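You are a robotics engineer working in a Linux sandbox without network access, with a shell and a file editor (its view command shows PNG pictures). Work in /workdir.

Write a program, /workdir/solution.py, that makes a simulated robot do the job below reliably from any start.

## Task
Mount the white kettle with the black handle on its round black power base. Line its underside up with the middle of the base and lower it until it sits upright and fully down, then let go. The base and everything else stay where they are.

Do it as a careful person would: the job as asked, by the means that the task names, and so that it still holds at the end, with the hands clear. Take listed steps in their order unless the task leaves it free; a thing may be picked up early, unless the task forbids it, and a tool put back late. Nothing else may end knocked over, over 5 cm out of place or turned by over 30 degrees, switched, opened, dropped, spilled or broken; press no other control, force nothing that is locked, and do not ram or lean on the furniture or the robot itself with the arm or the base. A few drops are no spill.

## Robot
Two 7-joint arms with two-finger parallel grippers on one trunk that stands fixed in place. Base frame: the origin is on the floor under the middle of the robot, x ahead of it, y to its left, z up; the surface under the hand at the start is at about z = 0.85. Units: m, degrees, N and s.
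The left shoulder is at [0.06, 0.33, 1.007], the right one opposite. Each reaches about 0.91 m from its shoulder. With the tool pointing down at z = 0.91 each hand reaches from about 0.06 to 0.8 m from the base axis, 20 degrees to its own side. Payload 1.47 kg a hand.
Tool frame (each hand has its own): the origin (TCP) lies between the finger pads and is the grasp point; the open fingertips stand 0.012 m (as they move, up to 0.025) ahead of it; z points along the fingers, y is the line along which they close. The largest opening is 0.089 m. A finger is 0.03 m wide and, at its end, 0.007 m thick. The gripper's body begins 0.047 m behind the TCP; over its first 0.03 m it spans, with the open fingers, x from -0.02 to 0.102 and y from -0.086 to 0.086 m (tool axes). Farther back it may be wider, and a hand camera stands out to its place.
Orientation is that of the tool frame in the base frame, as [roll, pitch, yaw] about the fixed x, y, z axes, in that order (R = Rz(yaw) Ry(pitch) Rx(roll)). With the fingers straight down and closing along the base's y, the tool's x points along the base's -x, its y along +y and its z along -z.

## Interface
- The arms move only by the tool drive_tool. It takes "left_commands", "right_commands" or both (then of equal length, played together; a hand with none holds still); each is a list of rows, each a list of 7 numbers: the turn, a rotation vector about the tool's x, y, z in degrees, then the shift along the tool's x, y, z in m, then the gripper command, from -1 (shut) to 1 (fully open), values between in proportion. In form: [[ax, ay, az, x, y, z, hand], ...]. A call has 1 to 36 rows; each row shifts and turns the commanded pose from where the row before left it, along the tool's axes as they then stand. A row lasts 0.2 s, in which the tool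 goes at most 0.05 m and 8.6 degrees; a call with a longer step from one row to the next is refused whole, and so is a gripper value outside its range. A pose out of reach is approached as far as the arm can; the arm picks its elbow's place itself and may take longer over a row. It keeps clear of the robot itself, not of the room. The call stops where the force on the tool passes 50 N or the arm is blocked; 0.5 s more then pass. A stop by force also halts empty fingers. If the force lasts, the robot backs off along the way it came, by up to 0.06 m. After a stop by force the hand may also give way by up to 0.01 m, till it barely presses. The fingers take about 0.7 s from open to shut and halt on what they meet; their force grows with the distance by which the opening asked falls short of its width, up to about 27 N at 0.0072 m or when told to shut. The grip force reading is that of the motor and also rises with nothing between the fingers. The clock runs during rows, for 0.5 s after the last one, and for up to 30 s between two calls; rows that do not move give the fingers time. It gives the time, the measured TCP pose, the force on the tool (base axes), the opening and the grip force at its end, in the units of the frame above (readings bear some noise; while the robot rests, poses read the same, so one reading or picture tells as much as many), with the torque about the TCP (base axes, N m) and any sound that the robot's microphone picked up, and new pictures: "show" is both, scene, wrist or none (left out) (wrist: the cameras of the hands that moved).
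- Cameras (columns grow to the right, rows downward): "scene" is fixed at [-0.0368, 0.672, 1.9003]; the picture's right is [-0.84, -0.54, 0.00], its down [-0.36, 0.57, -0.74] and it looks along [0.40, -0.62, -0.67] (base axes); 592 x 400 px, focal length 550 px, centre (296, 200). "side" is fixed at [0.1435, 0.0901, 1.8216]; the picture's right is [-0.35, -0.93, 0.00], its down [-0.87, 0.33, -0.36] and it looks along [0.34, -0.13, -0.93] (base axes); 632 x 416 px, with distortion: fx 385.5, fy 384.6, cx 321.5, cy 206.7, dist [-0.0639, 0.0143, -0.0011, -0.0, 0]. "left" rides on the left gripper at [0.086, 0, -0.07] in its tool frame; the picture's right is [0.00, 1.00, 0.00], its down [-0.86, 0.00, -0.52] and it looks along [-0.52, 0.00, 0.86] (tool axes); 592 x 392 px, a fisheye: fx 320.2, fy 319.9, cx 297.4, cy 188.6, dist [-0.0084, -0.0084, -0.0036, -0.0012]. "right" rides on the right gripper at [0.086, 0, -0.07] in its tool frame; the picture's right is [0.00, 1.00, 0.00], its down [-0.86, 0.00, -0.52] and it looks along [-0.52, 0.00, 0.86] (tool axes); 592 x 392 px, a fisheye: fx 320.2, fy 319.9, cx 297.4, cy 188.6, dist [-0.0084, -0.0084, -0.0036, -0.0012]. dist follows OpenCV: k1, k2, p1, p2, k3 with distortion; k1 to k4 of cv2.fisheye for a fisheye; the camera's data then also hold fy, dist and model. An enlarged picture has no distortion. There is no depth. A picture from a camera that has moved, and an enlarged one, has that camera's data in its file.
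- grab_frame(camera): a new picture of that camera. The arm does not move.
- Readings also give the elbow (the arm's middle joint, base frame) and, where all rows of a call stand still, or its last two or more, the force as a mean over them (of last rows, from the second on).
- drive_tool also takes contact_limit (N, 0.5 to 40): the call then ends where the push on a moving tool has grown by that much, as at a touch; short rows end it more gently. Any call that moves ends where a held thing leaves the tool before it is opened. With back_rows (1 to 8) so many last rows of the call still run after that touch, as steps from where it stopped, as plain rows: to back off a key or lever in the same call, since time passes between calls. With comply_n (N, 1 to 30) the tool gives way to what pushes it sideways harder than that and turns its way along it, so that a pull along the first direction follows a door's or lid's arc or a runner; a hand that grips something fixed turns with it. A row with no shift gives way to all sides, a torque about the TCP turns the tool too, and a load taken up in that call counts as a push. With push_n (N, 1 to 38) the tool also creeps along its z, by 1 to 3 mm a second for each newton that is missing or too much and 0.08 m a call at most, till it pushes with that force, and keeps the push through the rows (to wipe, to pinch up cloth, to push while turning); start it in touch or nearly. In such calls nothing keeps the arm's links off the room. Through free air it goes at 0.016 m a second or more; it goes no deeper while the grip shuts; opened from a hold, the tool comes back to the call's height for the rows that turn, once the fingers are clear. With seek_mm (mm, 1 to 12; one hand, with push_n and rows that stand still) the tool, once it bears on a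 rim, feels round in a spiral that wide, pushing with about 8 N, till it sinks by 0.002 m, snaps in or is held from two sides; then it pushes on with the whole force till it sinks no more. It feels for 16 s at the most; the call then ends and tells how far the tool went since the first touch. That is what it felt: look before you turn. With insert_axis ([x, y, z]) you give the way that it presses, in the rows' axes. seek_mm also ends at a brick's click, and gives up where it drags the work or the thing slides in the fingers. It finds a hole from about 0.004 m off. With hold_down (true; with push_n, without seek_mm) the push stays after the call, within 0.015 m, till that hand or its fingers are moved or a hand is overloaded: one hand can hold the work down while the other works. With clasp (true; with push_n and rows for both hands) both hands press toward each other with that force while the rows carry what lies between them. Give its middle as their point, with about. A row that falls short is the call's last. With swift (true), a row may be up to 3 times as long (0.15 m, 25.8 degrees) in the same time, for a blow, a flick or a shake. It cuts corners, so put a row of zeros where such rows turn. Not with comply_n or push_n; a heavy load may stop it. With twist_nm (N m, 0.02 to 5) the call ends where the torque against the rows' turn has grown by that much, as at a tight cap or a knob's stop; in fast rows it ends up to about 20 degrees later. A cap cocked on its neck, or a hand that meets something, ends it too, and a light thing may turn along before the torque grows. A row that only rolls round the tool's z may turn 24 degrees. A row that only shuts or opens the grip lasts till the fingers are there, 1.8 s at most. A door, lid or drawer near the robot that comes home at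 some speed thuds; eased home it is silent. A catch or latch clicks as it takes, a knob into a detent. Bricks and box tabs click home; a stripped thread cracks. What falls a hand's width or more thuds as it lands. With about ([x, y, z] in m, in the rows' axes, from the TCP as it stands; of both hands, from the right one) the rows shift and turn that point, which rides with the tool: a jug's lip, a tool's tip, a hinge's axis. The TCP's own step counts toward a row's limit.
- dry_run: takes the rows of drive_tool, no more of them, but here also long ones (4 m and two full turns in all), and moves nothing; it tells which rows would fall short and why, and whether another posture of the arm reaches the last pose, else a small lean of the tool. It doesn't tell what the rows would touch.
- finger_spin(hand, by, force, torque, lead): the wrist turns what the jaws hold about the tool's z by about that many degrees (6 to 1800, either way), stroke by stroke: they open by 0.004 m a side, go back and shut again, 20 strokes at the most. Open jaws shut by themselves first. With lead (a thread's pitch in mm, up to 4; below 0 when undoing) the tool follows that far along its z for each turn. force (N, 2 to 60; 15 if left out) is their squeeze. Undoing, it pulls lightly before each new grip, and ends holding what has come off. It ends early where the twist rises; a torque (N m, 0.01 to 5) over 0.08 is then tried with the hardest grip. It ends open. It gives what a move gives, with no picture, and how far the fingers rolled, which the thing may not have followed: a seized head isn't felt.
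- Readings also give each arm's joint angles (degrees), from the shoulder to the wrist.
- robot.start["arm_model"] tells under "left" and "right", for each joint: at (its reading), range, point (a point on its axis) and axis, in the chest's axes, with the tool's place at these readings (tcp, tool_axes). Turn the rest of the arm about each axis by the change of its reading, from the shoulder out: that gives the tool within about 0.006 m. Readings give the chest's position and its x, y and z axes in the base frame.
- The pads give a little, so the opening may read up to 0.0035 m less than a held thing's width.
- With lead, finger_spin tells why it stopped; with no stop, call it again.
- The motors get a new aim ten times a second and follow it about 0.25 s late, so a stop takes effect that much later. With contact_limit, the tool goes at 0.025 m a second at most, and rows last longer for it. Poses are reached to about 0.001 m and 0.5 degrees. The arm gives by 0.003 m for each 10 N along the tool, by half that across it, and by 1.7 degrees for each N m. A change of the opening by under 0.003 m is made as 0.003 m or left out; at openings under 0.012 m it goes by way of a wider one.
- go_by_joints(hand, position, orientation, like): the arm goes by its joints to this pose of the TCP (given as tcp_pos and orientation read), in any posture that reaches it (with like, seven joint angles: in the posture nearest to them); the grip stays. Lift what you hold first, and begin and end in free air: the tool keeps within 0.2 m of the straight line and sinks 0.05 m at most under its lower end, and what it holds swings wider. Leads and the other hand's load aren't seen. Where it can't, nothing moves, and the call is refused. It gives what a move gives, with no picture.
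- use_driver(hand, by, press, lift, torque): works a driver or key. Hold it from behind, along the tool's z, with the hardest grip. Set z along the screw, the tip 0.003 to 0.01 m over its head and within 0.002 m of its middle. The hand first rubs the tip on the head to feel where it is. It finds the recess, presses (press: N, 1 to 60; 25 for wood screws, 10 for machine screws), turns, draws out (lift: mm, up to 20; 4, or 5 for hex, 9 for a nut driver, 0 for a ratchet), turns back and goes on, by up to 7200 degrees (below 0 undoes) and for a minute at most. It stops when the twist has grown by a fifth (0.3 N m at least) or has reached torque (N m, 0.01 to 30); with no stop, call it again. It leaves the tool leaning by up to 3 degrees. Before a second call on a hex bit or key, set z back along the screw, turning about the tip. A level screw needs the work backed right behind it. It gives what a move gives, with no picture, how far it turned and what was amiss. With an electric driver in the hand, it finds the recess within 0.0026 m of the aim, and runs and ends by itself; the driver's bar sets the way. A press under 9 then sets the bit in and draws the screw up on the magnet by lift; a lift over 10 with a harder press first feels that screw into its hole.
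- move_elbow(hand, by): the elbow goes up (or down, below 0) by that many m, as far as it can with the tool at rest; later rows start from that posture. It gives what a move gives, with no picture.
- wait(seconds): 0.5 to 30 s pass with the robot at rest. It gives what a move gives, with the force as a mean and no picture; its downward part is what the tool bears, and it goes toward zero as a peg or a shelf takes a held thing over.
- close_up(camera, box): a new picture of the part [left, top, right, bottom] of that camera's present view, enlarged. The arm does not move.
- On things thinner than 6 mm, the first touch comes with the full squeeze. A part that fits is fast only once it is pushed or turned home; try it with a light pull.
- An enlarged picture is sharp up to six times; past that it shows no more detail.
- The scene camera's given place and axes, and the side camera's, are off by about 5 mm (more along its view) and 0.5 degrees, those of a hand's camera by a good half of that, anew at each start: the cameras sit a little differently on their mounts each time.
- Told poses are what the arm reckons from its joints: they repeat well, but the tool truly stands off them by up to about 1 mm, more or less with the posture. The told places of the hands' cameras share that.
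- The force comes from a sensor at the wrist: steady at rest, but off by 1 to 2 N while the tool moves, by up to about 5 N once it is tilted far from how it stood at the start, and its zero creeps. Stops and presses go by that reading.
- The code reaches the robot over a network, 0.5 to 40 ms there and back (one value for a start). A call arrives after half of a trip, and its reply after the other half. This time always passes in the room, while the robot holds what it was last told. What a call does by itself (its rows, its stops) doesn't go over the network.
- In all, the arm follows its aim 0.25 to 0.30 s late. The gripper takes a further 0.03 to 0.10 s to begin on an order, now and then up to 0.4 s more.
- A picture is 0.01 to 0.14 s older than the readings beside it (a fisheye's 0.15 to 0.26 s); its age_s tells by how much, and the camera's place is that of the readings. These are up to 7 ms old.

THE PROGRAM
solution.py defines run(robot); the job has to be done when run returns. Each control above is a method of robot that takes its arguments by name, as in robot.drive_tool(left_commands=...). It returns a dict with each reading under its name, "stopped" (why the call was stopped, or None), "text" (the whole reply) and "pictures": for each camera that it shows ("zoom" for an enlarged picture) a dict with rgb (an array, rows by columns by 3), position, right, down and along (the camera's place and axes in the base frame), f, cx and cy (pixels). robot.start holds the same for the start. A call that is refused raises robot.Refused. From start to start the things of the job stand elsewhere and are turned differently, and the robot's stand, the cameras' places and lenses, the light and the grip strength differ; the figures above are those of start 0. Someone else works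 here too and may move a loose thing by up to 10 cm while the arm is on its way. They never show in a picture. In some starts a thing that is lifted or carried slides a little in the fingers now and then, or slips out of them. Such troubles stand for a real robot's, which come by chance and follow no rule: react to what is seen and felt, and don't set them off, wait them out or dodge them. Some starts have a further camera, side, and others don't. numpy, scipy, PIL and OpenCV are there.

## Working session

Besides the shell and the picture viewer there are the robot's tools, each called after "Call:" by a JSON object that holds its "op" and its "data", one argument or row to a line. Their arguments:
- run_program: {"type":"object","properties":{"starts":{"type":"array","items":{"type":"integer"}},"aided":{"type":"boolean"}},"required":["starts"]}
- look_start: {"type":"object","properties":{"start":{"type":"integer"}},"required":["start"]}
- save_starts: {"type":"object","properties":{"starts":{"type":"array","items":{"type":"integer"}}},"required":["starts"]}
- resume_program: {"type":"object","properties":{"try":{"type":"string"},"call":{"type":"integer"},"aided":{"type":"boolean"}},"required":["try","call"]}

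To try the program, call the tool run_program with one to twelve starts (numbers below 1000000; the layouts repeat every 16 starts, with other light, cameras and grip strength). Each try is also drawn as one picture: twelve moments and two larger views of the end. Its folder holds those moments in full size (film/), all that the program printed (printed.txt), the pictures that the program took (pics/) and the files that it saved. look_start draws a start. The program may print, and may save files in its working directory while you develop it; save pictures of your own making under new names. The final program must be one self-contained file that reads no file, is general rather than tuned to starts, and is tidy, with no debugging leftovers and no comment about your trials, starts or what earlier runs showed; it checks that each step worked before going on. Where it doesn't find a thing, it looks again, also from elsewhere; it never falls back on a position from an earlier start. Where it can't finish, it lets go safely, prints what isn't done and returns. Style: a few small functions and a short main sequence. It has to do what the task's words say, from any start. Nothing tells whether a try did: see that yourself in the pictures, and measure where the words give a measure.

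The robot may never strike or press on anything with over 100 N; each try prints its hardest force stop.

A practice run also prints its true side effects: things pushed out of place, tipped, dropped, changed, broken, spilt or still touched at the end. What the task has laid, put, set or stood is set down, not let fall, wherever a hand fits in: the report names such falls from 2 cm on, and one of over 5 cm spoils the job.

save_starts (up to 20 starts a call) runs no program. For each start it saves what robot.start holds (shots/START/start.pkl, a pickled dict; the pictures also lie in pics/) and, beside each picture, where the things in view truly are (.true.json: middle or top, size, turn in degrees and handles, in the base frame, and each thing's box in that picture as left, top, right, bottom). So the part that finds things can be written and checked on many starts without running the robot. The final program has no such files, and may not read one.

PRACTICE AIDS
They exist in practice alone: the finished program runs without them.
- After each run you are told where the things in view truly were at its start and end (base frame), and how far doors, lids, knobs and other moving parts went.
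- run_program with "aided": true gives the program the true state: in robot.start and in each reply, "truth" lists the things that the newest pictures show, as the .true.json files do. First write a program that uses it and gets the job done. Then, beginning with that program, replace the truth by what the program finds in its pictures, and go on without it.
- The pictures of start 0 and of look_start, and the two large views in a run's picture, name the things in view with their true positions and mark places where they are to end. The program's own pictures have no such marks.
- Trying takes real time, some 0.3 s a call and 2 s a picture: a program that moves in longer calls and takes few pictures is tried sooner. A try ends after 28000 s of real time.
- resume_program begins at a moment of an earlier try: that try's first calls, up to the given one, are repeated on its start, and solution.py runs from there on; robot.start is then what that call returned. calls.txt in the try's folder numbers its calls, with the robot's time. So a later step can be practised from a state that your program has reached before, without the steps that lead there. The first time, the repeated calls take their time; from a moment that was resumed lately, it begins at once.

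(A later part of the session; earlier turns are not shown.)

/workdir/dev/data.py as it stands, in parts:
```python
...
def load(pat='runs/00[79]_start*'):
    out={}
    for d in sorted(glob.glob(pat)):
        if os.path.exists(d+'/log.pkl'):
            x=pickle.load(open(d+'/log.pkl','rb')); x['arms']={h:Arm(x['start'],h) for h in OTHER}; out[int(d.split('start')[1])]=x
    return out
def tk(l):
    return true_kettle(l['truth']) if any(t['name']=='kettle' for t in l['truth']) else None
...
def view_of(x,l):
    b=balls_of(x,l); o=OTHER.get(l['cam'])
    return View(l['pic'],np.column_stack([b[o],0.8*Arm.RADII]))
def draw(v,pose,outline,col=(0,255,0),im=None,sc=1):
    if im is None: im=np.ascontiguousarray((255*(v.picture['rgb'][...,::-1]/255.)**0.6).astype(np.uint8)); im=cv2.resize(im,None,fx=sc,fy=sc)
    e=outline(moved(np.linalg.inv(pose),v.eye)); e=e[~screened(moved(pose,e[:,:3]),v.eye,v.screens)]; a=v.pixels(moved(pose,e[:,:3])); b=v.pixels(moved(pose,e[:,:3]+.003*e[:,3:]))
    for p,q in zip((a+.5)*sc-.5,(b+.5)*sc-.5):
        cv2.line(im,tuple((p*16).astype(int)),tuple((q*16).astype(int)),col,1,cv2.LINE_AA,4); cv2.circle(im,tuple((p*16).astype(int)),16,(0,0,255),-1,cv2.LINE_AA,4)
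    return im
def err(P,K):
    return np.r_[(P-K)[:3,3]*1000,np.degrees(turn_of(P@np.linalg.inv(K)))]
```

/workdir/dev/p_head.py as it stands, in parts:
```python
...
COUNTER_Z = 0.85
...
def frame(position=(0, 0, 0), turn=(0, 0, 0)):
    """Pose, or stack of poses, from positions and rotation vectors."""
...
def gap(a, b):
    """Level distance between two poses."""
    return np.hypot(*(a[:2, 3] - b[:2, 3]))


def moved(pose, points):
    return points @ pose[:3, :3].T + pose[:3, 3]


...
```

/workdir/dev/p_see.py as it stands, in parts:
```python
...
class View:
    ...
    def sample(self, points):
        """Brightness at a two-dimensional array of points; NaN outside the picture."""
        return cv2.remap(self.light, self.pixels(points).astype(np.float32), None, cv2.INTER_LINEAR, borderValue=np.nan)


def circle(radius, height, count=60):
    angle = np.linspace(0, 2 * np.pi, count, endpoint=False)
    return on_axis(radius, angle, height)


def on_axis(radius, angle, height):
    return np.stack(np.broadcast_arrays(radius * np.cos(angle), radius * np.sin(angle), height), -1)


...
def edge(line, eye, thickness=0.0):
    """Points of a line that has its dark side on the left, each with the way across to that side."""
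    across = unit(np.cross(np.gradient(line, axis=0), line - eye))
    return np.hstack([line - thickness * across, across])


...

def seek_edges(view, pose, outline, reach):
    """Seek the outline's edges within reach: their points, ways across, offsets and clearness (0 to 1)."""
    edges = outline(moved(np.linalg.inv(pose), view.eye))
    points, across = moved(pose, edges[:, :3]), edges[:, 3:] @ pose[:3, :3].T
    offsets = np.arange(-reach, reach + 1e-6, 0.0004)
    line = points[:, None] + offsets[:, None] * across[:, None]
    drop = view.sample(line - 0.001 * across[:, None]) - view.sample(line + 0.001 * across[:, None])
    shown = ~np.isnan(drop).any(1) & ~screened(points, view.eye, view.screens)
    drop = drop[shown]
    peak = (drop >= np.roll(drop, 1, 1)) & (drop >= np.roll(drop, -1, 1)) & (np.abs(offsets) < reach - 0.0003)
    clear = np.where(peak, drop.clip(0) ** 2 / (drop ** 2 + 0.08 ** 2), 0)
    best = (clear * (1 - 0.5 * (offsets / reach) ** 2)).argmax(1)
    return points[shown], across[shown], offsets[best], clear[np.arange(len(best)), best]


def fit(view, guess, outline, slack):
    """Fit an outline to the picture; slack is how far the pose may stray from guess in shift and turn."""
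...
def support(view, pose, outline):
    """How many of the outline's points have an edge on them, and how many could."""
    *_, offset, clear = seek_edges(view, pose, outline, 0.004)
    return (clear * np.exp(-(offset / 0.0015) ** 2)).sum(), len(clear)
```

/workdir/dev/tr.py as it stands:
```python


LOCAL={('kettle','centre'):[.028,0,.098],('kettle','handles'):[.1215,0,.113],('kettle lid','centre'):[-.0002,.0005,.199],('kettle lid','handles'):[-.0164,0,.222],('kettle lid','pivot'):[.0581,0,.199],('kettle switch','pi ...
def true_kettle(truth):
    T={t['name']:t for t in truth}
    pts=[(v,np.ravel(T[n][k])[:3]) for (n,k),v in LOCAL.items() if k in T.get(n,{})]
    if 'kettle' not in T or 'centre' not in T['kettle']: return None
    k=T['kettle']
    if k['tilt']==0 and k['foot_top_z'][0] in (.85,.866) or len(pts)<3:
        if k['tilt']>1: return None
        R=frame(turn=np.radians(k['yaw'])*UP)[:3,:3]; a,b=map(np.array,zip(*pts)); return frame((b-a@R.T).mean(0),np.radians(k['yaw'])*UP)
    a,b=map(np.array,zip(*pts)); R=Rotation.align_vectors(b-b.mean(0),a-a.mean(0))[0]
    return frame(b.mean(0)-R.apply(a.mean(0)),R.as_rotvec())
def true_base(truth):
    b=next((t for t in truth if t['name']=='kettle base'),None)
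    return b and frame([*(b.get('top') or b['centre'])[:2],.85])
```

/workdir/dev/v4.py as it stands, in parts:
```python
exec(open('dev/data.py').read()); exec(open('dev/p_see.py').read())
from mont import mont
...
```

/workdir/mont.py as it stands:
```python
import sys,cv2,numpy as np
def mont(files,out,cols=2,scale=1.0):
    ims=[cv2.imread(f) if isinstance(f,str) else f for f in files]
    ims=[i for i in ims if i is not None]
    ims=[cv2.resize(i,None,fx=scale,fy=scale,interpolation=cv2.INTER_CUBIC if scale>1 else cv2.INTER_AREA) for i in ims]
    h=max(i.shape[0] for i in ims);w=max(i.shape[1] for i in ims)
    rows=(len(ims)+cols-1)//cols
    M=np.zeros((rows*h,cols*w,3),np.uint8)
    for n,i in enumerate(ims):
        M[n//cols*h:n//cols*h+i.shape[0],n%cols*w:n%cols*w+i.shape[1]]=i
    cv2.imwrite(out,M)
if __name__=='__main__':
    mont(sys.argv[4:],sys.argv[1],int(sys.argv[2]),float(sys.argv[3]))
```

View /workdir/v/a.png

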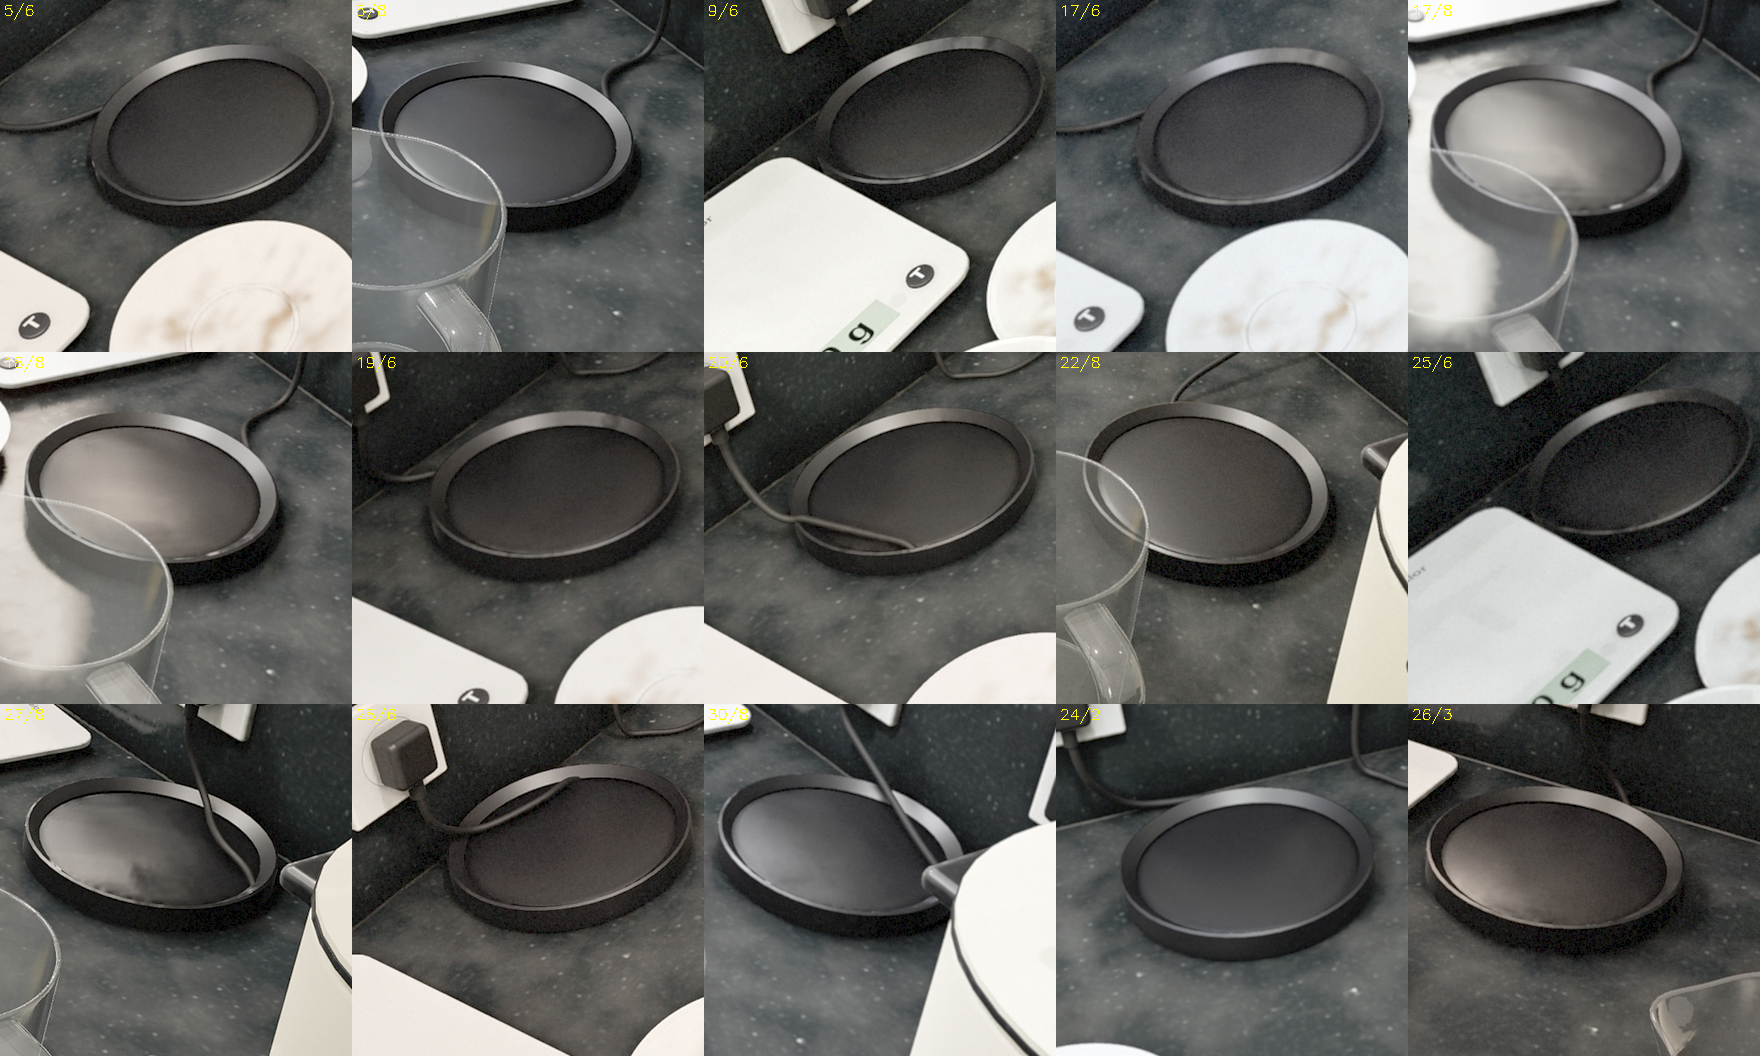

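```bash
cd /workdir; python3 - <<'E'
s=open('dev/p_see.py').read()
s=s.replace("(drop ** 2 + 0.08 ** 2)","(drop ** 2 + (3 * np.median(np.abs(drop)) + 0.01) ** 2)")
s=s.replace("def seek_edges",'''def base_edges(eye):
    """The base's rim and the groove inside it."""
    bearing = np.arctan2(eye[1], eye[0])
    groove = on_axis(0.077, bearing + np.radians(np.linspace(50, 310, 60)), 0.017)
    return np.vstack([edge(circle(0.089, 0.023, 90)[::-1], eye), edge(groove, eye)])


def seek_edges''')
s+='''

CELL = 0.003
GRID = np.stack(np.meshgrid(np.arange(0.1, 1.05, CELL), np.arange(-0.6, 0.6, CELL)), -1)


def ring_scores(view, radius, height):
    """How much of a level circle of this size shows round each point of GRID."""
    light = view.sample(np.dstack([GRID, np.full(GRID.shape[:2], COUNTER_Z + height)]))
    slope = np.nan_to_num(cv2.Sobel(light, -1, 1, 0) + 1j * cv2.Sobel(light, -1, 0, 1))
    grain = slope ** 2 / (np.abs(slope) ** 2 + 0.1 ** 2)
    span = CELL * np.arange(-int(radius / CELL) - 4, int(radius / CELL) + 5)
    spoke = span + 1j * span[:, None]
    ring = np.exp(-((np.abs(spoke) - radius) / 0.004) ** 2)
    ring = np.exp(2j * np.angle(spoke)) * ring / ring.sum()
    scores = sum(cv2.filter2D(part(grain).astype(float), -1, part(ring)) for part in (np.real, np.imag))
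    return cv2.dilate(scores, np.ones((3, 3)))


def find_rings(views, radius, height, count):
    """The likeliest places of such a circle, as (score, x, y)."""
    scores = cv2.GaussianBlur(np.mean([ring_scores(view, radius, height) for view in views], 0), (0, 0), 1)
    peaks = scores == cv2.dilate(scores, np.ones((15, 15)))
    found = np.column_stack([scores[peaks], GRID[peaks]])
    return found[np.argsort(-found[:, 0])[:count]]
'''
open('dev/p_see.py','w').write(s)
E
cat > dev/v5.py <<'E'
exec(open('dev/data.py').read()); exec(open('dev/p_see.py').read())
import time
D=load()
for name,r,z in (('kettle',.062,.197),('base',.083,.021),('jug',.06,.145),('pot',.118,.19),('bowl',.075,.068)):
  print(name)
  for s,x in D.items():
    T=x['log'][4]['known']; o=np.array(T['saucer']['centre'][:2])-[.615,.167]
    P={'kettle':tk(x['log'][4])[:2,3],'base':true_base(list(T.values()))[:2,3],'jug':o+[.548,-.165],'pot':o+[.773,-.33],'bowl':o+[.565,.315]}[name]
    out=''
    for idx in ((4,5),(0,1),(0,1,4,5)):
        f=find_rings([view_of(x,x['log'][i]) for i in idx],r,z,30); d=np.linalg.norm(f[:,1:]-P,axis=1); k=d.argmin()
        out+=f' | rank {k} d {d[k]*1000:3.0f} sc {f[k,0]:.2f} other {f[int(k==0),0]:.2f}'
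    print(s,out)
E
python3 dev/v5.py
```

```text
kettle
5  | rank 0 d   6 sc 0.46 other 0.41 | rank 0 d   7 sc 0.47 other 0.39 | rank 0 d   6 sc 0.46 other 0.30
9  | rank 0 d  14 sc 0.47 other 0.46 | rank 0 d  11 sc 0.52 other 0.34 | rank 0 d  11 sc 0.49 other 0.28
16  | rank 0 d   2 sc 0.41 other 0.41 | rank 0 d   8 sc 0.51 other 0.36 | rank 0 d   5 sc 0.45 other 0.30
17  | rank 0 d   7 sc 0.48 other 0.44 | rank 0 d  10 sc 0.48 other 0.43 | rank 0 d   7 sc 0.48 other 0.31
18  | rank 1 d   4 sc 0.44 other 0.44 | rank 0 d   7 sc 0.47 other 0.35 | rank 0 d   7 sc 0.45 other 0.29
19  | rank 0 d  10 sc 0.49 other 0.46 | rank 1 d   4 sc 0.45 other 0.47 | rank 0 d   7 sc 0.46 other 0.31
20  | rank 0 d  15 sc 0.46 other 0.45 | rank 1 d   3 sc 0.49 other 0.51 | rank 0 d   3 sc 0.46 other 0.29
22  | rank 0 d   8 sc 0.48 other 0.43 | rank 0 d   4 sc 0.50 other 0.33 | rank 0 d   5 sc 0.49 other 0.29
24  | rank 0 d   6 sc 0.52 other 0.44 | rank 0 d   5 sc 0.52 other 0.47 | rank 0 d   5 sc 0.52 other 0.28
25  | rank 1 d   6 sc 0.44 other 0.45 | rank 0 d   7 sc 0.54 other 0.32 | rank 0 d   7 sc 0.48 other 0.31
26  | rank 0 d   5 sc 0.49 other 0.45 | rank 0 d   3 sc 0.51 other 0.44 | rank 0 d   5 sc 0.50 other 0.31
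27  | rank 0 d   5 sc 0.42 other 0.40 | rank 0 d   5 sc 0.57 other 0.47 | rank 0 d   5 sc 0.50 other 0.29
28  | rank 1 d   4 sc 0.43 other 0.45 | rank 0 d   4 sc 0.50 other 0.44 | rank 0 d   4 sc 0.47 other 0.28
30  | rank 0 d   9 sc 0.49 other 0.45 | rank 0 d   6 sc 0.46 other 0.43 | rank 0 d   6 sc 0.48 other 0.30
base
5  | rank 1 d  10 sc 0.55 other 0.58 | rank 1 d  13 sc 0.53 other 0.69 | rank 1 d  12 sc 0.54 other 0.62
9  | rank 0 d  11 sc 0.59 other 0.55 | rank 1 d   9 sc 0.57 other 0.67 | rank 1 d   9 sc 0.58 other 0.61
16  | rank 0 d   9 sc 0.59 other 0.51 | rank 0 d   9 sc 0.64 other 0.59 | rank 0 d   9 sc 0.62 other 0.54
17  | rank 0 d  16 sc 0.57 other 0.52 | rank 1 d  17 sc 0.58 other 0.63 | rank 0 d  16 sc 0.57 other 0.57
18  | rank 0 d   7 sc 0.60 other 0.53 | rank 1 d  10 sc 0.50 other 0.53 | rank 0 d  10 sc 0.55 other 0.48
19  | rank 0 d  16 sc 0.60 other 0.48 | rank 0 d  16 sc 0.64 other 0.60 | rank 0 d  16 sc 0.61 other 0.54
20  | rank 1 d  13 sc 0.53 other 0.56 | rank 1 d  16 sc 0.53 other 0.60 | rank 1 d  16 sc 0.52 other 0.57
22  | rank 1 d  13 sc 0.55 other 0.55 | rank 2 d  16 sc 0.50 other 0.63 | rank 1 d  13 sc 0.52 other 0.58
24  | rank 0 d  10 sc 0.63 other 0.61 | rank 1 d  10 sc 0.65 other 0.74 | rank 1 d  10 sc 0.64 other 0.67
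25  | rank 1 d   5 sc 0.57 other 0.59 | rank 1 d   9 sc 0.53 other 0.70 | rank 1 d   5 sc 0.54 other 0.64
26  | rank 0 d   7 sc 0.68 other 0.55 | rank 1 d   7 sc 0.63 other 0.67 | rank 0 d   7 sc 0.65 other 0.61
27  | rank 0 d  11 sc 0.55 other 0.53 | rank 0 d  29 sc 0.55 other 0.51 | rank 0 d  11 sc 0.54 other 0.51
28  | rank 0 d  21 sc 0.52 other 0.47 | rank 1 d  21 sc 0.57 other 0.57 | rank 0 d  21 sc 0.54 other 0.51
30  | rank 1 d  18 sc 0.52 other 0.57 | rank 2 d  15 sc 0.52 other 0.70 | rank 1 d  18 sc 0.51 other 0.63
jug
5  | rank 0 d  19 sc 0.47 other 0.44 | rank 0 d  19 sc 0.47 other 0.37 | rank 0 d  19 sc 0.47 other 0.28
9  | rank 3 d   6 sc 0.35 other 0.41 | rank 1 d  14 sc 0.49 other 0.52 | rank 0 d  11 sc 0.41 other 0.29
16  | rank 0 d  11 sc 0.45 other 0.41 | rank 0 d  15 sc 0.47 other 0.44 | rank 0 d  14 sc 0.45 other 0.26
17  | rank 3 d  16 sc 0.32 other 0.45 | rank 1 d  21 sc 0.44 other 0.46 | rank 0 d  18 sc 0.37 other 0.28
18  | rank 0 d  15 sc 0.48 other 0.46 | rank 0 d  18 sc 0.47 other 0.46 | rank 0 d  18 sc 0.47 other 0.31
19  | rank 1 d  11 sc 0.38 other 0.39 | rank 0 d  20 sc 0.48 other 0.47 | rank 0 d  15 sc 0.42 other 0.26
20  | rank 0 d  16 sc 0.46 other 0.46 | rank 0 d  19 sc 0.49 other 0.41 | rank 0 d  16 sc 0.47 other 0.27
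22  | rank 2 d  18 sc 0.40 other 0.45 | rank 0 d  15 sc 0.46 other 0.41 | rank 0 d  15 sc 0.43 other 0.25
24  | rank 0 d  10 sc 0.47 other 0.43 | rank 1 d  16 sc 0.46 other 0.49 | rank 0 d  13 sc 0.46 other 0.32
25  | rank 2 d  14 sc 0.40 other 0.42 | rank 1 d  20 sc 0.44 other 0.45 | rank 0 d  17 sc 0.42 other 0.29
26  | rank 3 d  14 sc 0.36 other 0.44 | rank 0 d  21 sc 0.49 other 0.46 | rank 0 d  17 sc 0.42 other 0.32
27  | rank 0 d  16 sc 0.41 other 0.37 | rank 0 d  18 sc 0.48 other 0.42 | rank 0 d  16 sc 0.43 other 0.26
28  | rank 0 d  15 sc 0.48 other 0.44 | rank 0 d  16 sc 0.47 other 0.43 | rank 0 d  16 sc 0.47 other 0.25
30  | rank 5 d  12 sc 0.33 other 0.41 | rank 1 d  18 sc 0.48 other 0.49 | rank 0 d  15 sc 0.40 other 0.27
pot
5  | rank 0 d   4 sc 0.59 other 0.26 | rank 0 d   4 sc 0.59 other 0.29 | rank 0 d   4 sc 0.59 other 0.27
9  | rank 0 d  14 sc 0.54 other 0.27 | rank 0 d  18 sc 0.51 other 0.30 | rank 0 d  14 sc 0.52 other 0.27
16  | rank 0 d   7 sc 0.55 other 0.26 | rank 0 d   9 sc 0.43 other 0.32 | rank 0 d   9 sc 0.48 other 0.29
17  | rank 0 d   2 sc 0.61 other 0.27 | rank 0 d   4 sc 0.56 other 0.28 | rank 0 d   2 sc 0.58 other 0.28
18  | rank 0 d   6 sc 0.58 other 0.31 | rank 0 d   6 sc 0.48 other 0.33 | rank 0 d   5 sc 0.53 other 0.31
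19  | rank 0 d   4 sc 0.69 other 0.27 | rank 0 d   4 sc 0.59 other 0.28 | rank 0 d   4 sc 0.63 other 0.23
20  | rank 0 d   2 sc 0.64 other 0.29 | rank 0 d   4 sc 0.63 other 0.30 | rank 0 d   2 sc 0.64 other 0.27
22  | rank 0 d   2 sc 0.65 other 0.27 | rank 0 d   4 sc 0.58 other 0.26 | rank 0 d   2 sc 0.62 other 0.20
24  | rank 0 d   9 sc 0.51 other 0.22 | rank 0 d  15 sc 0.48 other 0.29 | rank 0 d   9 sc 0.48 other 0.23
25  | rank 0 d   3 sc 0.60 other 0.29 | rank 0 d   5 sc 0.60 other 0.32 | rank 0 d   3 sc 0.60 other 0.31
26  | rank 0 d  11 sc 0.50 other 0.29 | rank 0 d  15 sc 0.41 other 0.34 | rank 0 d  11 sc 0.44 other 0.32
27  | rank 0 d   8 sc 0.53 other 0.29 | rank 0 d   9 sc 0.56 other 0.31 | rank 0 d   8 sc 0.54 other 0.27
28  | rank 0 d   6 sc 0.65 other 0.24 | rank 0 d   2 sc 0.54 other 0.26 | rank 0 d   5 sc 0.59 other 0.19
30  | rank 0 d   4 sc 0.57 other 0.28 | rank 0 d   5 sc 0.58 other 0.30 | rank 0 d   6 sc 0.56 other 0.29
bowl
5  | rank 0 d   4 sc 0.53 other 0.33 | rank 0 d   5 sc 0.74 other 0.46 | rank 0 d   4 sc 0.63 other 0.24
9  | rank 0 d   6 sc 0.52 other 0.34 | rank 0 d   6 sc 0.73 other 0.46 | rank 0 d   6 sc 0.63 other 0.26
16  | rank 0 d   4 sc 0.71 other 0.37 | rank 0 d   4 sc 0.78 other 0.44 | rank 0 d   4 sc 0.74 other 0.31
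17  | rank 0 d   3 sc 0.57 other 0.32 | rank 0 d   7 sc 0.74 other 0.39 | rank 0 d   4 sc 0.65 other 0.23
18  | rank 0 d   3 sc 0.49 other 0.32 | rank 0 d   7 sc 0.57 other 0.40 | rank 0 d   6 sc 0.53 other 0.26
19  | rank 0 d   5 sc 0.71 other 0.37 | rank 0 d   7 sc 0.74 other 0.43 | rank 0 d   5 sc 0.72 other 0.24
20  | rank 0 d   2 sc 0.50 other 0.35 | rank 0 d   1 sc 0.64 other 0.34 | rank 0 d   2 sc 0.57 other 0.24
22  | rank 0 d   1 sc 0.58 other 0.34 | rank 0 d   6 sc 0.82 other 0.41 | rank 0 d   3 sc 0.70 other 0.27
24  | rank 0 d   2 sc 0.52 other 0.36 | rank 0 d   1 sc 0.80 other 0.46 | rank 0 d   1 sc 0.66 other 0.26
25  | rank 0 d   6 sc 0.45 other 0.32 | rank 0 d   6 sc 0.70 other 0.47 | rank 0 d   6 sc 0.57 other 0.29
26  | rank 0 d   4 sc 0.69 other 0.36 | rank 0 d   6 sc 0.71 other 0.46 | rank 0 d   2 sc 0.70 other 0.30
27  | rank 0 d   4 sc 0.57 other 0.33 | rank 0 d   1 sc 0.57 other 0.40 | rank 0 d   4 sc 0.57 other 0.26
28  | rank 0 d   7 sc 0.57 other 0.33 | rank 0 d   7 sc 0.65 other 0.38 | rank 0 d   7 sc 0.61 other 0.21
30  | rank 0 d   4 sc 0.64 other 0.38 | rank 0 d   4 sc 0.80 other 0.43 | rank 0 d   4 sc 0.72 other 0.26
```

```bash
cd /workdir; cat > dev/v6.py <<'E'
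exec(open('dev/data.py').read()); exec(open('dev/p_see.py').read())
import time
D=load()
for r,z in ((.089,.023),(.087,.022),(.078,.018),(.085,.02)):
    out=[]
    for s,x in D.items():
        P=true_base(list(x['log'][4]['known'].values()))[:2,3]
        f=find_rings([view_of(x,x['log'][i]) for i in (0,1,4,5)],r,z,30); d=np.linalg.norm(f[:,1:]-P,axis=1); k=d.argmin(); out.append(f'{k}/{d[k]*1000:.0f}/{f[k,0]:.2f}')
    print(r,z,*out)
ST=[.03,.03,.004,.005,.005,.3]
rng=np.random.default_rng(0)
for s,x in D.items():
    B=true_base(list(x['log'][4]['known'].values())); out=''
    for i in (2,3,6,8,4,5):
        v=view_of(x,x['log'][i]); P=fit(v,B,base_edges,ST); su=support(v,P,base_edges)
        ok=sum(gap(P,fit(v,frame([.015*np.cos(a),.015*np.sin(a),0])@B,base_edges,ST))<.002 for a in np.arange(8)*np.pi/4)
        out+=f'| {err(P,B)[0]:4.1f} {err(P,B)[1]:4.1f} {err(P,B)[2]:4.1f} {su[0]:3.0f}/{su[1]} {ok} '
    print(s,out)
E
python3 dev/v6.py
```

```text
0.089 0.023 0/3/0.51 0/8/0.58 0/4/0.60 0/4/0.59 0/2/0.53 0/28/0.54 0/2/0.53 0/5/0.56 0/20/0.59 0/11/0.52 0/18/0.61 0/1/0.51 0/9/0.61 0/7/0.52
0.087 0.022 1/21/0.48 0/17/0.56 0/18/0.56 0/4/0.54 0/6/0.47 0/19/0.57 1/5/0.49 0/6/0.50 0/16/0.61 0/12/0.52 0/15/0.59 0/23/0.52 0/7/0.56 0/30/0.50
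0.078 0.018 1/8/0.51 1/11/0.57 1/7/0.57 1/13/0.62 1/4/0.53 1/14/0.54 1/14/0.53 1/10/0.49 1/7/0.58 1/2/0.51 1/1/0.54 1/9/0.55 1/19/0.56 1/12/0.53
0.085 0.02 1/13/0.51 0/12/0.57 0/9/0.59 0/19/0.56 0/10/0.53 0/16/0.61 0/13/0.51 1/16/0.50 0/10/0.61 1/7/0.53 0/5/0.64 0/9/0.51 0/5/0.52 1/24/0.50
5 | -6.6  3.8  3.0  69/150 8 | -4.4  3.1  8.3  61/150 8 | -4.7  4.7  2.9  68/150 8 | -5.4  0.5  8.6  60/150 8 | -7.2  5.8  1.3  27/150 8 |  3.0  4.9  0.6  15/150 8 
9 | -3.3  3.0  9.9  70/150 8 | -8.5 -9.6  5.8  71/150 8 | -2.7  2.5  9.6  67/150 8 | -2.7 -11.4  4.3  65/150 8 |  5.0  1.5  1.6  16/150 6 |  0.0 -13.3  0.4   8/150 6 
16 | -5.2 -2.8  5.3  73/150 8 | -6.0 -4.9  8.1  71/150 8 | -4.7 -0.2  5.5  65/150 8 | -1.7 -7.3  7.2  60/150 8 | -6.2 -0.2  2.7  29/150 8 |  6.5 -3.5  0.3  10/150 8 
17 | -7.4  2.3  3.2  70/150 8 | -9.6  1.2  4.3  67/150 8 | -3.2  3.8  6.2  65/150 8 | -7.3 -3.9  2.5  46/150 8 | -5.4  4.2  2.2  22/150 8 | -9.5  6.1  0.8  20/150 6 
18 | -1.6  2.0  4.5  71/150 8 | -8.3 -1.7  7.4  69/150 8 | -0.8  1.2  5.8  74/150 8 | -4.4 -2.9  5.2  54/150 8 | -2.6  1.7  3.2  28/150 8 |  0.5 -0.8  0.4  11/150 8 
19 |  7.4 -3.9  1.5  57/150 6 | -18.6 -1.9  8.4  53/150 8 |  7.5 -6.6  2.0  52/150 8 | -12.1 -6.6  7.3  45/150 8 |  6.1 -2.1  0.6  17/150 5 | -1.4 -13.6 -0.0  18/150 6 
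20 | -8.1  4.2  5.5  69/150 8 | -11.5 -6.2  6.1  68/150 8 | -3.4  7.5  6.7  66/150 8 | -7.2 -8.9  5.6  59/150 8 |  0.6  7.9  1.3  23/150 8 | -6.5 -9.0  1.1  14/150 7 
22 | -8.9 -2.1  3.9  67/150 8 | -5.1 -1.6  2.8  67/150 8 | -8.0  3.3  4.3  61/150 8 | -3.8 -4.9  3.8  66/150 8 | -10.4  3.6  1.0  19/150 8 | -2.3 -5.6  0.8  18/150 8 
24 | -6.0  0.7  7.6  65/150 8 | -7.7 -1.1  8.6  68/150 8 | -5.1  3.1  8.0  64/150 8 | -6.0 -7.6  9.5  64/150 8 | -5.5  1.4  2.9  21/150 8 |  3.2 -4.9  0.6  14/150 5 
25 | -2.4 -1.1  5.2  59/150 8 | -0.8 -3.6  9.0  61/150 8 | -2.1 -1.7  5.7  53/150 8 |  0.3 -2.2  9.0  53/150 8 |  1.1  6.0  0.7  17/150 0 |  9.7 -8.1  0.5  15/150 4 
26 | 12.3 -3.8  1.8  56/150 8 |  9.8  9.9  3.3  56/150 8 | -5.1  4.8 12.4  49/150 8 |  4.3 12.2  1.5  59/150 8 |  7.2 -8.2  0.5  20/150 8 |  5.4 10.3  0.5  13/150 7 
27 | -4.2  2.8  5.3  60/150 8 | -5.2  1.2  6.6  70/150 8 | -4.9  3.7  6.3  62/150 8 | -4.2 -0.5  7.5  67/150 8 | -5.7  2.7  3.0  20/150 8 |  1.0 -0.1  1.5  14/150 6 
28 | -8.3 -2.6  2.5  68/150 8 | -11.8 -5.3  3.3  73/150 8 | -8.6 -1.1  1.8  72/150 8 | -8.3 -9.1  3.0  72/150 8 | -11.8  0.7  1.6  30/150 8 | -8.5 -12.1  2.1  18/150 8 
30 | -8.1 -0.5  7.0  56/150 8 | -10.4  0.8  4.4  60/150 8 | -7.9  4.3  8.5  56/150 8 | -11.8 -3.6  4.5  62/150 8 | -7.9  0.6  2.3  17/150 8 | -4.9 -14.7 -0.6  18/150 7 
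```

```bash
cd /workdir; sed -i 's/on_axis(0.077, bearing/on_axis(0.078, bearing/; s/circle(0.089, 0.023, 90)/circle(0.09, 0.023, 90)/' dev/p_see.py; cat > dev/v6.py <<'E'
exec(open('dev/data.py').read()); exec(open('dev/p_see.py').read())
from mont import mont
D=load()
ST=[.03,.03,.004,.005,.005,.3]; R=[];ims=[]
for s,x in D.items():
    B=true_base(list(x['log'][4]['known'].values())); out=''
    for i in (2,3,6,8):
        v=view_of(x,x['log'][i]); P=fit(v,B,base_edges,ST); su=support(v,P,base_edges)
        ok=sum(gap(P,fit(v,frame([.015*np.cos(a),.015*np.sin(a),0])@B,base_edges,ST))<.002 for a in np.arange(8)*np.pi/4)
        out+=f'| {err(P,B)[0]:4.1f} {err(P,B)[1]:4.1f} {err(P,B)[2]:4.1f} {su[0]:3.0f}/{su[1]} {ok} '
        p,a,o,c=seek_edges(v,P,base_edges,.003); pl=moved(np.linalg.inv(P),p); e=moved(np.linalg.inv(P),v.eye)
        R+=[(pp[2]>.02,np.degrees(np.arctan2(pp[1]*e[0]-pp[0]*e[1],pp[:2]@e[:2])),oo) for pp,oo,cc in zip(pl,o,c) if cc>.5]
        if s in (19,26): ims.append(draw(v,B,base_edges,(255,0,0),draw(v,P,base_edges))[::-1,::-1][100:492,100:492].copy())
    print(s,out)
R=np.array(R)
for k in (1,0): print([round(float(np.mean(R[(R[:,0]==k)&(abs(abs(R[:,1])-a)<10),2]))*1000,1) for a in range(10+40*(1-k),180,20)])
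mont(ims,'v/a.png',4,1.1)
E
PYTHONPATH=$PYTHONPATH:. python3 dev/v6.py
```

```text
5 | -2.7  3.1  0.1  72/150 8 | -1.6  3.9  6.1  67/150 8 | -1.9  1.9 -0.5  70/150 8 | -3.4  2.4  6.4  66/150 8 
9 |  1.2  2.5  7.1  73/150 8 | -3.9 -7.8  2.9  73/150 8 |  0.6  0.2  6.5  71/150 8 |  0.4 -8.0  1.5  67/150 8 
16 | -0.8 -4.0  2.2  78/150 8 | -1.5 -3.4  5.0  73/150 8 | -2.1 -1.9  3.1  70/150 8 |  1.2 -4.4  4.3  63/150 8 
17 | -3.1  1.2 -0.0  73/150 8 | -5.0  3.1  0.6  68/150 8 | -0.4  0.5  2.8  68/150 8 | -5.3 -0.9 -0.1  48/150 8 
18 |  2.7  0.9  1.3  73/150 8 | -4.4 -0.4  4.3  73/150 8 |  2.4 -2.3  2.0  77/150 8 | -2.5 -0.8  3.0  58/150 8 
19 | -7.5  0.1  8.4  52/150 8 | -15.1 -0.7  5.8  60/150 8 | -0.9 -0.3  6.7  47/150 4 | -11.0 -4.8  5.5  54/150 8 
20 | -4.2  3.5  2.9  72/150 8 | -6.6 -4.2  2.9  71/150 8 | -0.0  4.9  3.6  70/150 8 | -3.9 -5.0  2.3  62/150 8 
22 | -4.6 -3.9  0.4  69/150 8 | -1.6 -0.6 -0.2  68/150 8 | -6.0  0.2  1.5  65/150 8 | -1.1 -1.2  0.0  70/150 8 
24 | -1.7 -0.4  4.5  68/150 8 | -4.2  0.3  6.1  73/150 8 | -2.0 -0.1  4.6  66/150 8 | -3.1 -4.1  6.2  69/150 8 
25 |  2.1 -1.3  2.2  61/150 8 |  3.5 -1.8  6.2  64/150 8 |  1.0 -4.0  2.6  56/150 8 |  3.3  1.7  6.1  58/150 8 
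26 | -5.5  1.5 10.7  62/150 8 |  0.3  7.2  7.9  54/150 1 | -3.6  3.4 10.6  62/150 8 | -5.0  4.5  7.5  52/150 7 
27 | -1.1  1.8  3.3  64/150 8 | -0.7  2.6  4.0  74/150 8 | -1.5  1.3  3.6  66/150 8 | -0.7  2.8  4.5  70/150 8 
28 | -4.4 -3.7 -0.2  70/150 8 | -7.9 -3.8  0.6  75/150 8 | -5.3 -4.4 -1.6  75/150 8 | -4.7 -5.6 -0.5  73/150 8 
30 | -3.8 -1.8  4.5  59/150 8 | -6.0  2.3  1.6  62/150 8 | -4.9  1.5  5.8  61/150 8 | -7.9  0.1  0.9  63/150 8 
[0.4, 0.3, 0.1, 0.1, -0.4, -0.5, -0.1, 0.2, 0.3]
[-2.1, 0.1, -0.7, -0.7, -0.4, -0.2, -0.1]
```

View /workdir/v/a.png

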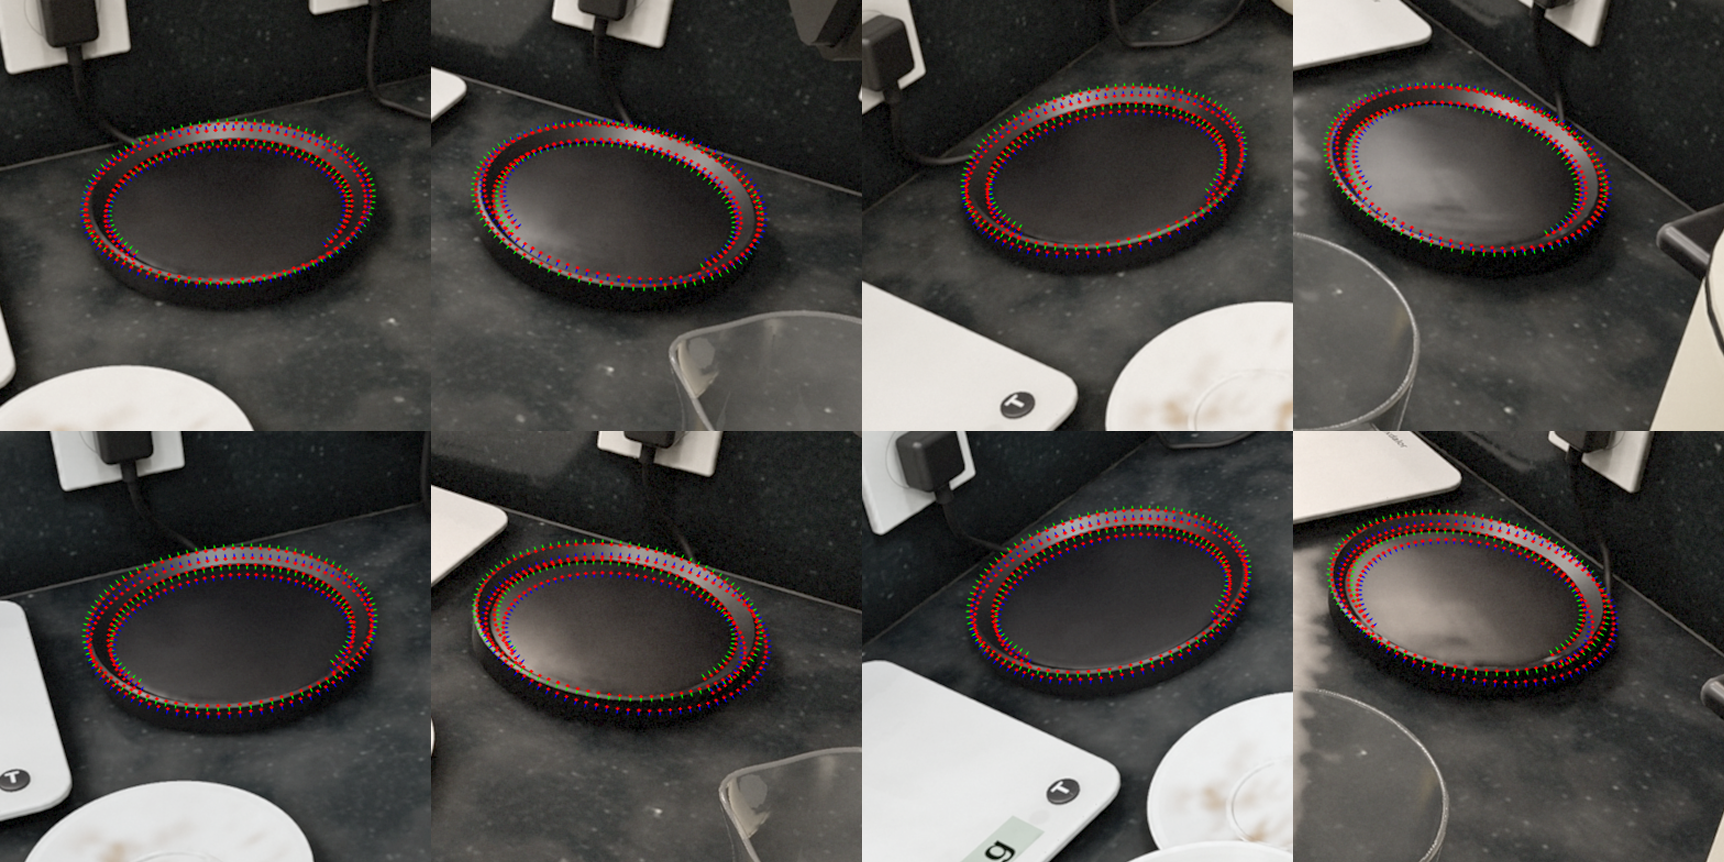

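```bash
cd /workdir; python3 - <<'E'
exec(open('dev/data.py').read())
D=load()
for s,x in D.items():
    T=x['log'][4]['known']; b=T['kettle base']; print(s,{k:v for k,v in b.items() if k not in('name','box')}, T.get('kettle base cord',{}).get('centre'))
E
```

```text
5 {'top': [0.74, 0.078, 0.867], 'size': [0.02, 0.02], 'yaw': -90.0} None
9 {'top': [0.846, 0.139, 0.867], 'size': [0.02, 0.02], 'yaw': 179.0} None
16 {'top': [0.808, 0.049, 0.867], 'size': [0.02, 0.02], 'yaw': -166.0} None
17 {'top': [0.74, 0.028, 0.867], 'size': [0.02, 0.02], 'yaw': -90.0} None
18 {'top': [0.74, 0.028, 0.867], 'size': [0.02, 0.02], 'yaw': -90.0} None
19 {'top': [0.815, -0.024, 0.869], 'size': [0.02, 0.02], 'yaw': -126.0} None
20 {'top': [0.833, 0.059, 0.867], 'size': [0.02, 0.02], 'yaw': 48.0} None
22 {'top': [0.692, -0.036, 0.867], 'size': [0.02, 0.02], 'yaw': -19.0} None
24 {'top': [0.773, 0.048, 0.867], 'size': [0.02, 0.02], 'yaw': -110.0} None
25 {'top': [0.846, 0.139, 0.867], 'size': [0.02, 0.02], 'yaw': 179.0} None
26 {'top': [0.82, 0.011, 0.868], 'size': [0.02, 0.02], 'yaw': -151.0} None
27 {'top': [0.9, 0.081, 0.867], 'size': [0.02, 0.02], 'yaw': -164.0} None
28 {'top': [0.81, 0.02, 0.867], 'size': [0.02, 0.02], 'yaw': -154.0} None
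30 {'top': [0.859, -0.003, 0.867], 'size': [0.02, 0.02], 'yaw': -158.0} None
```

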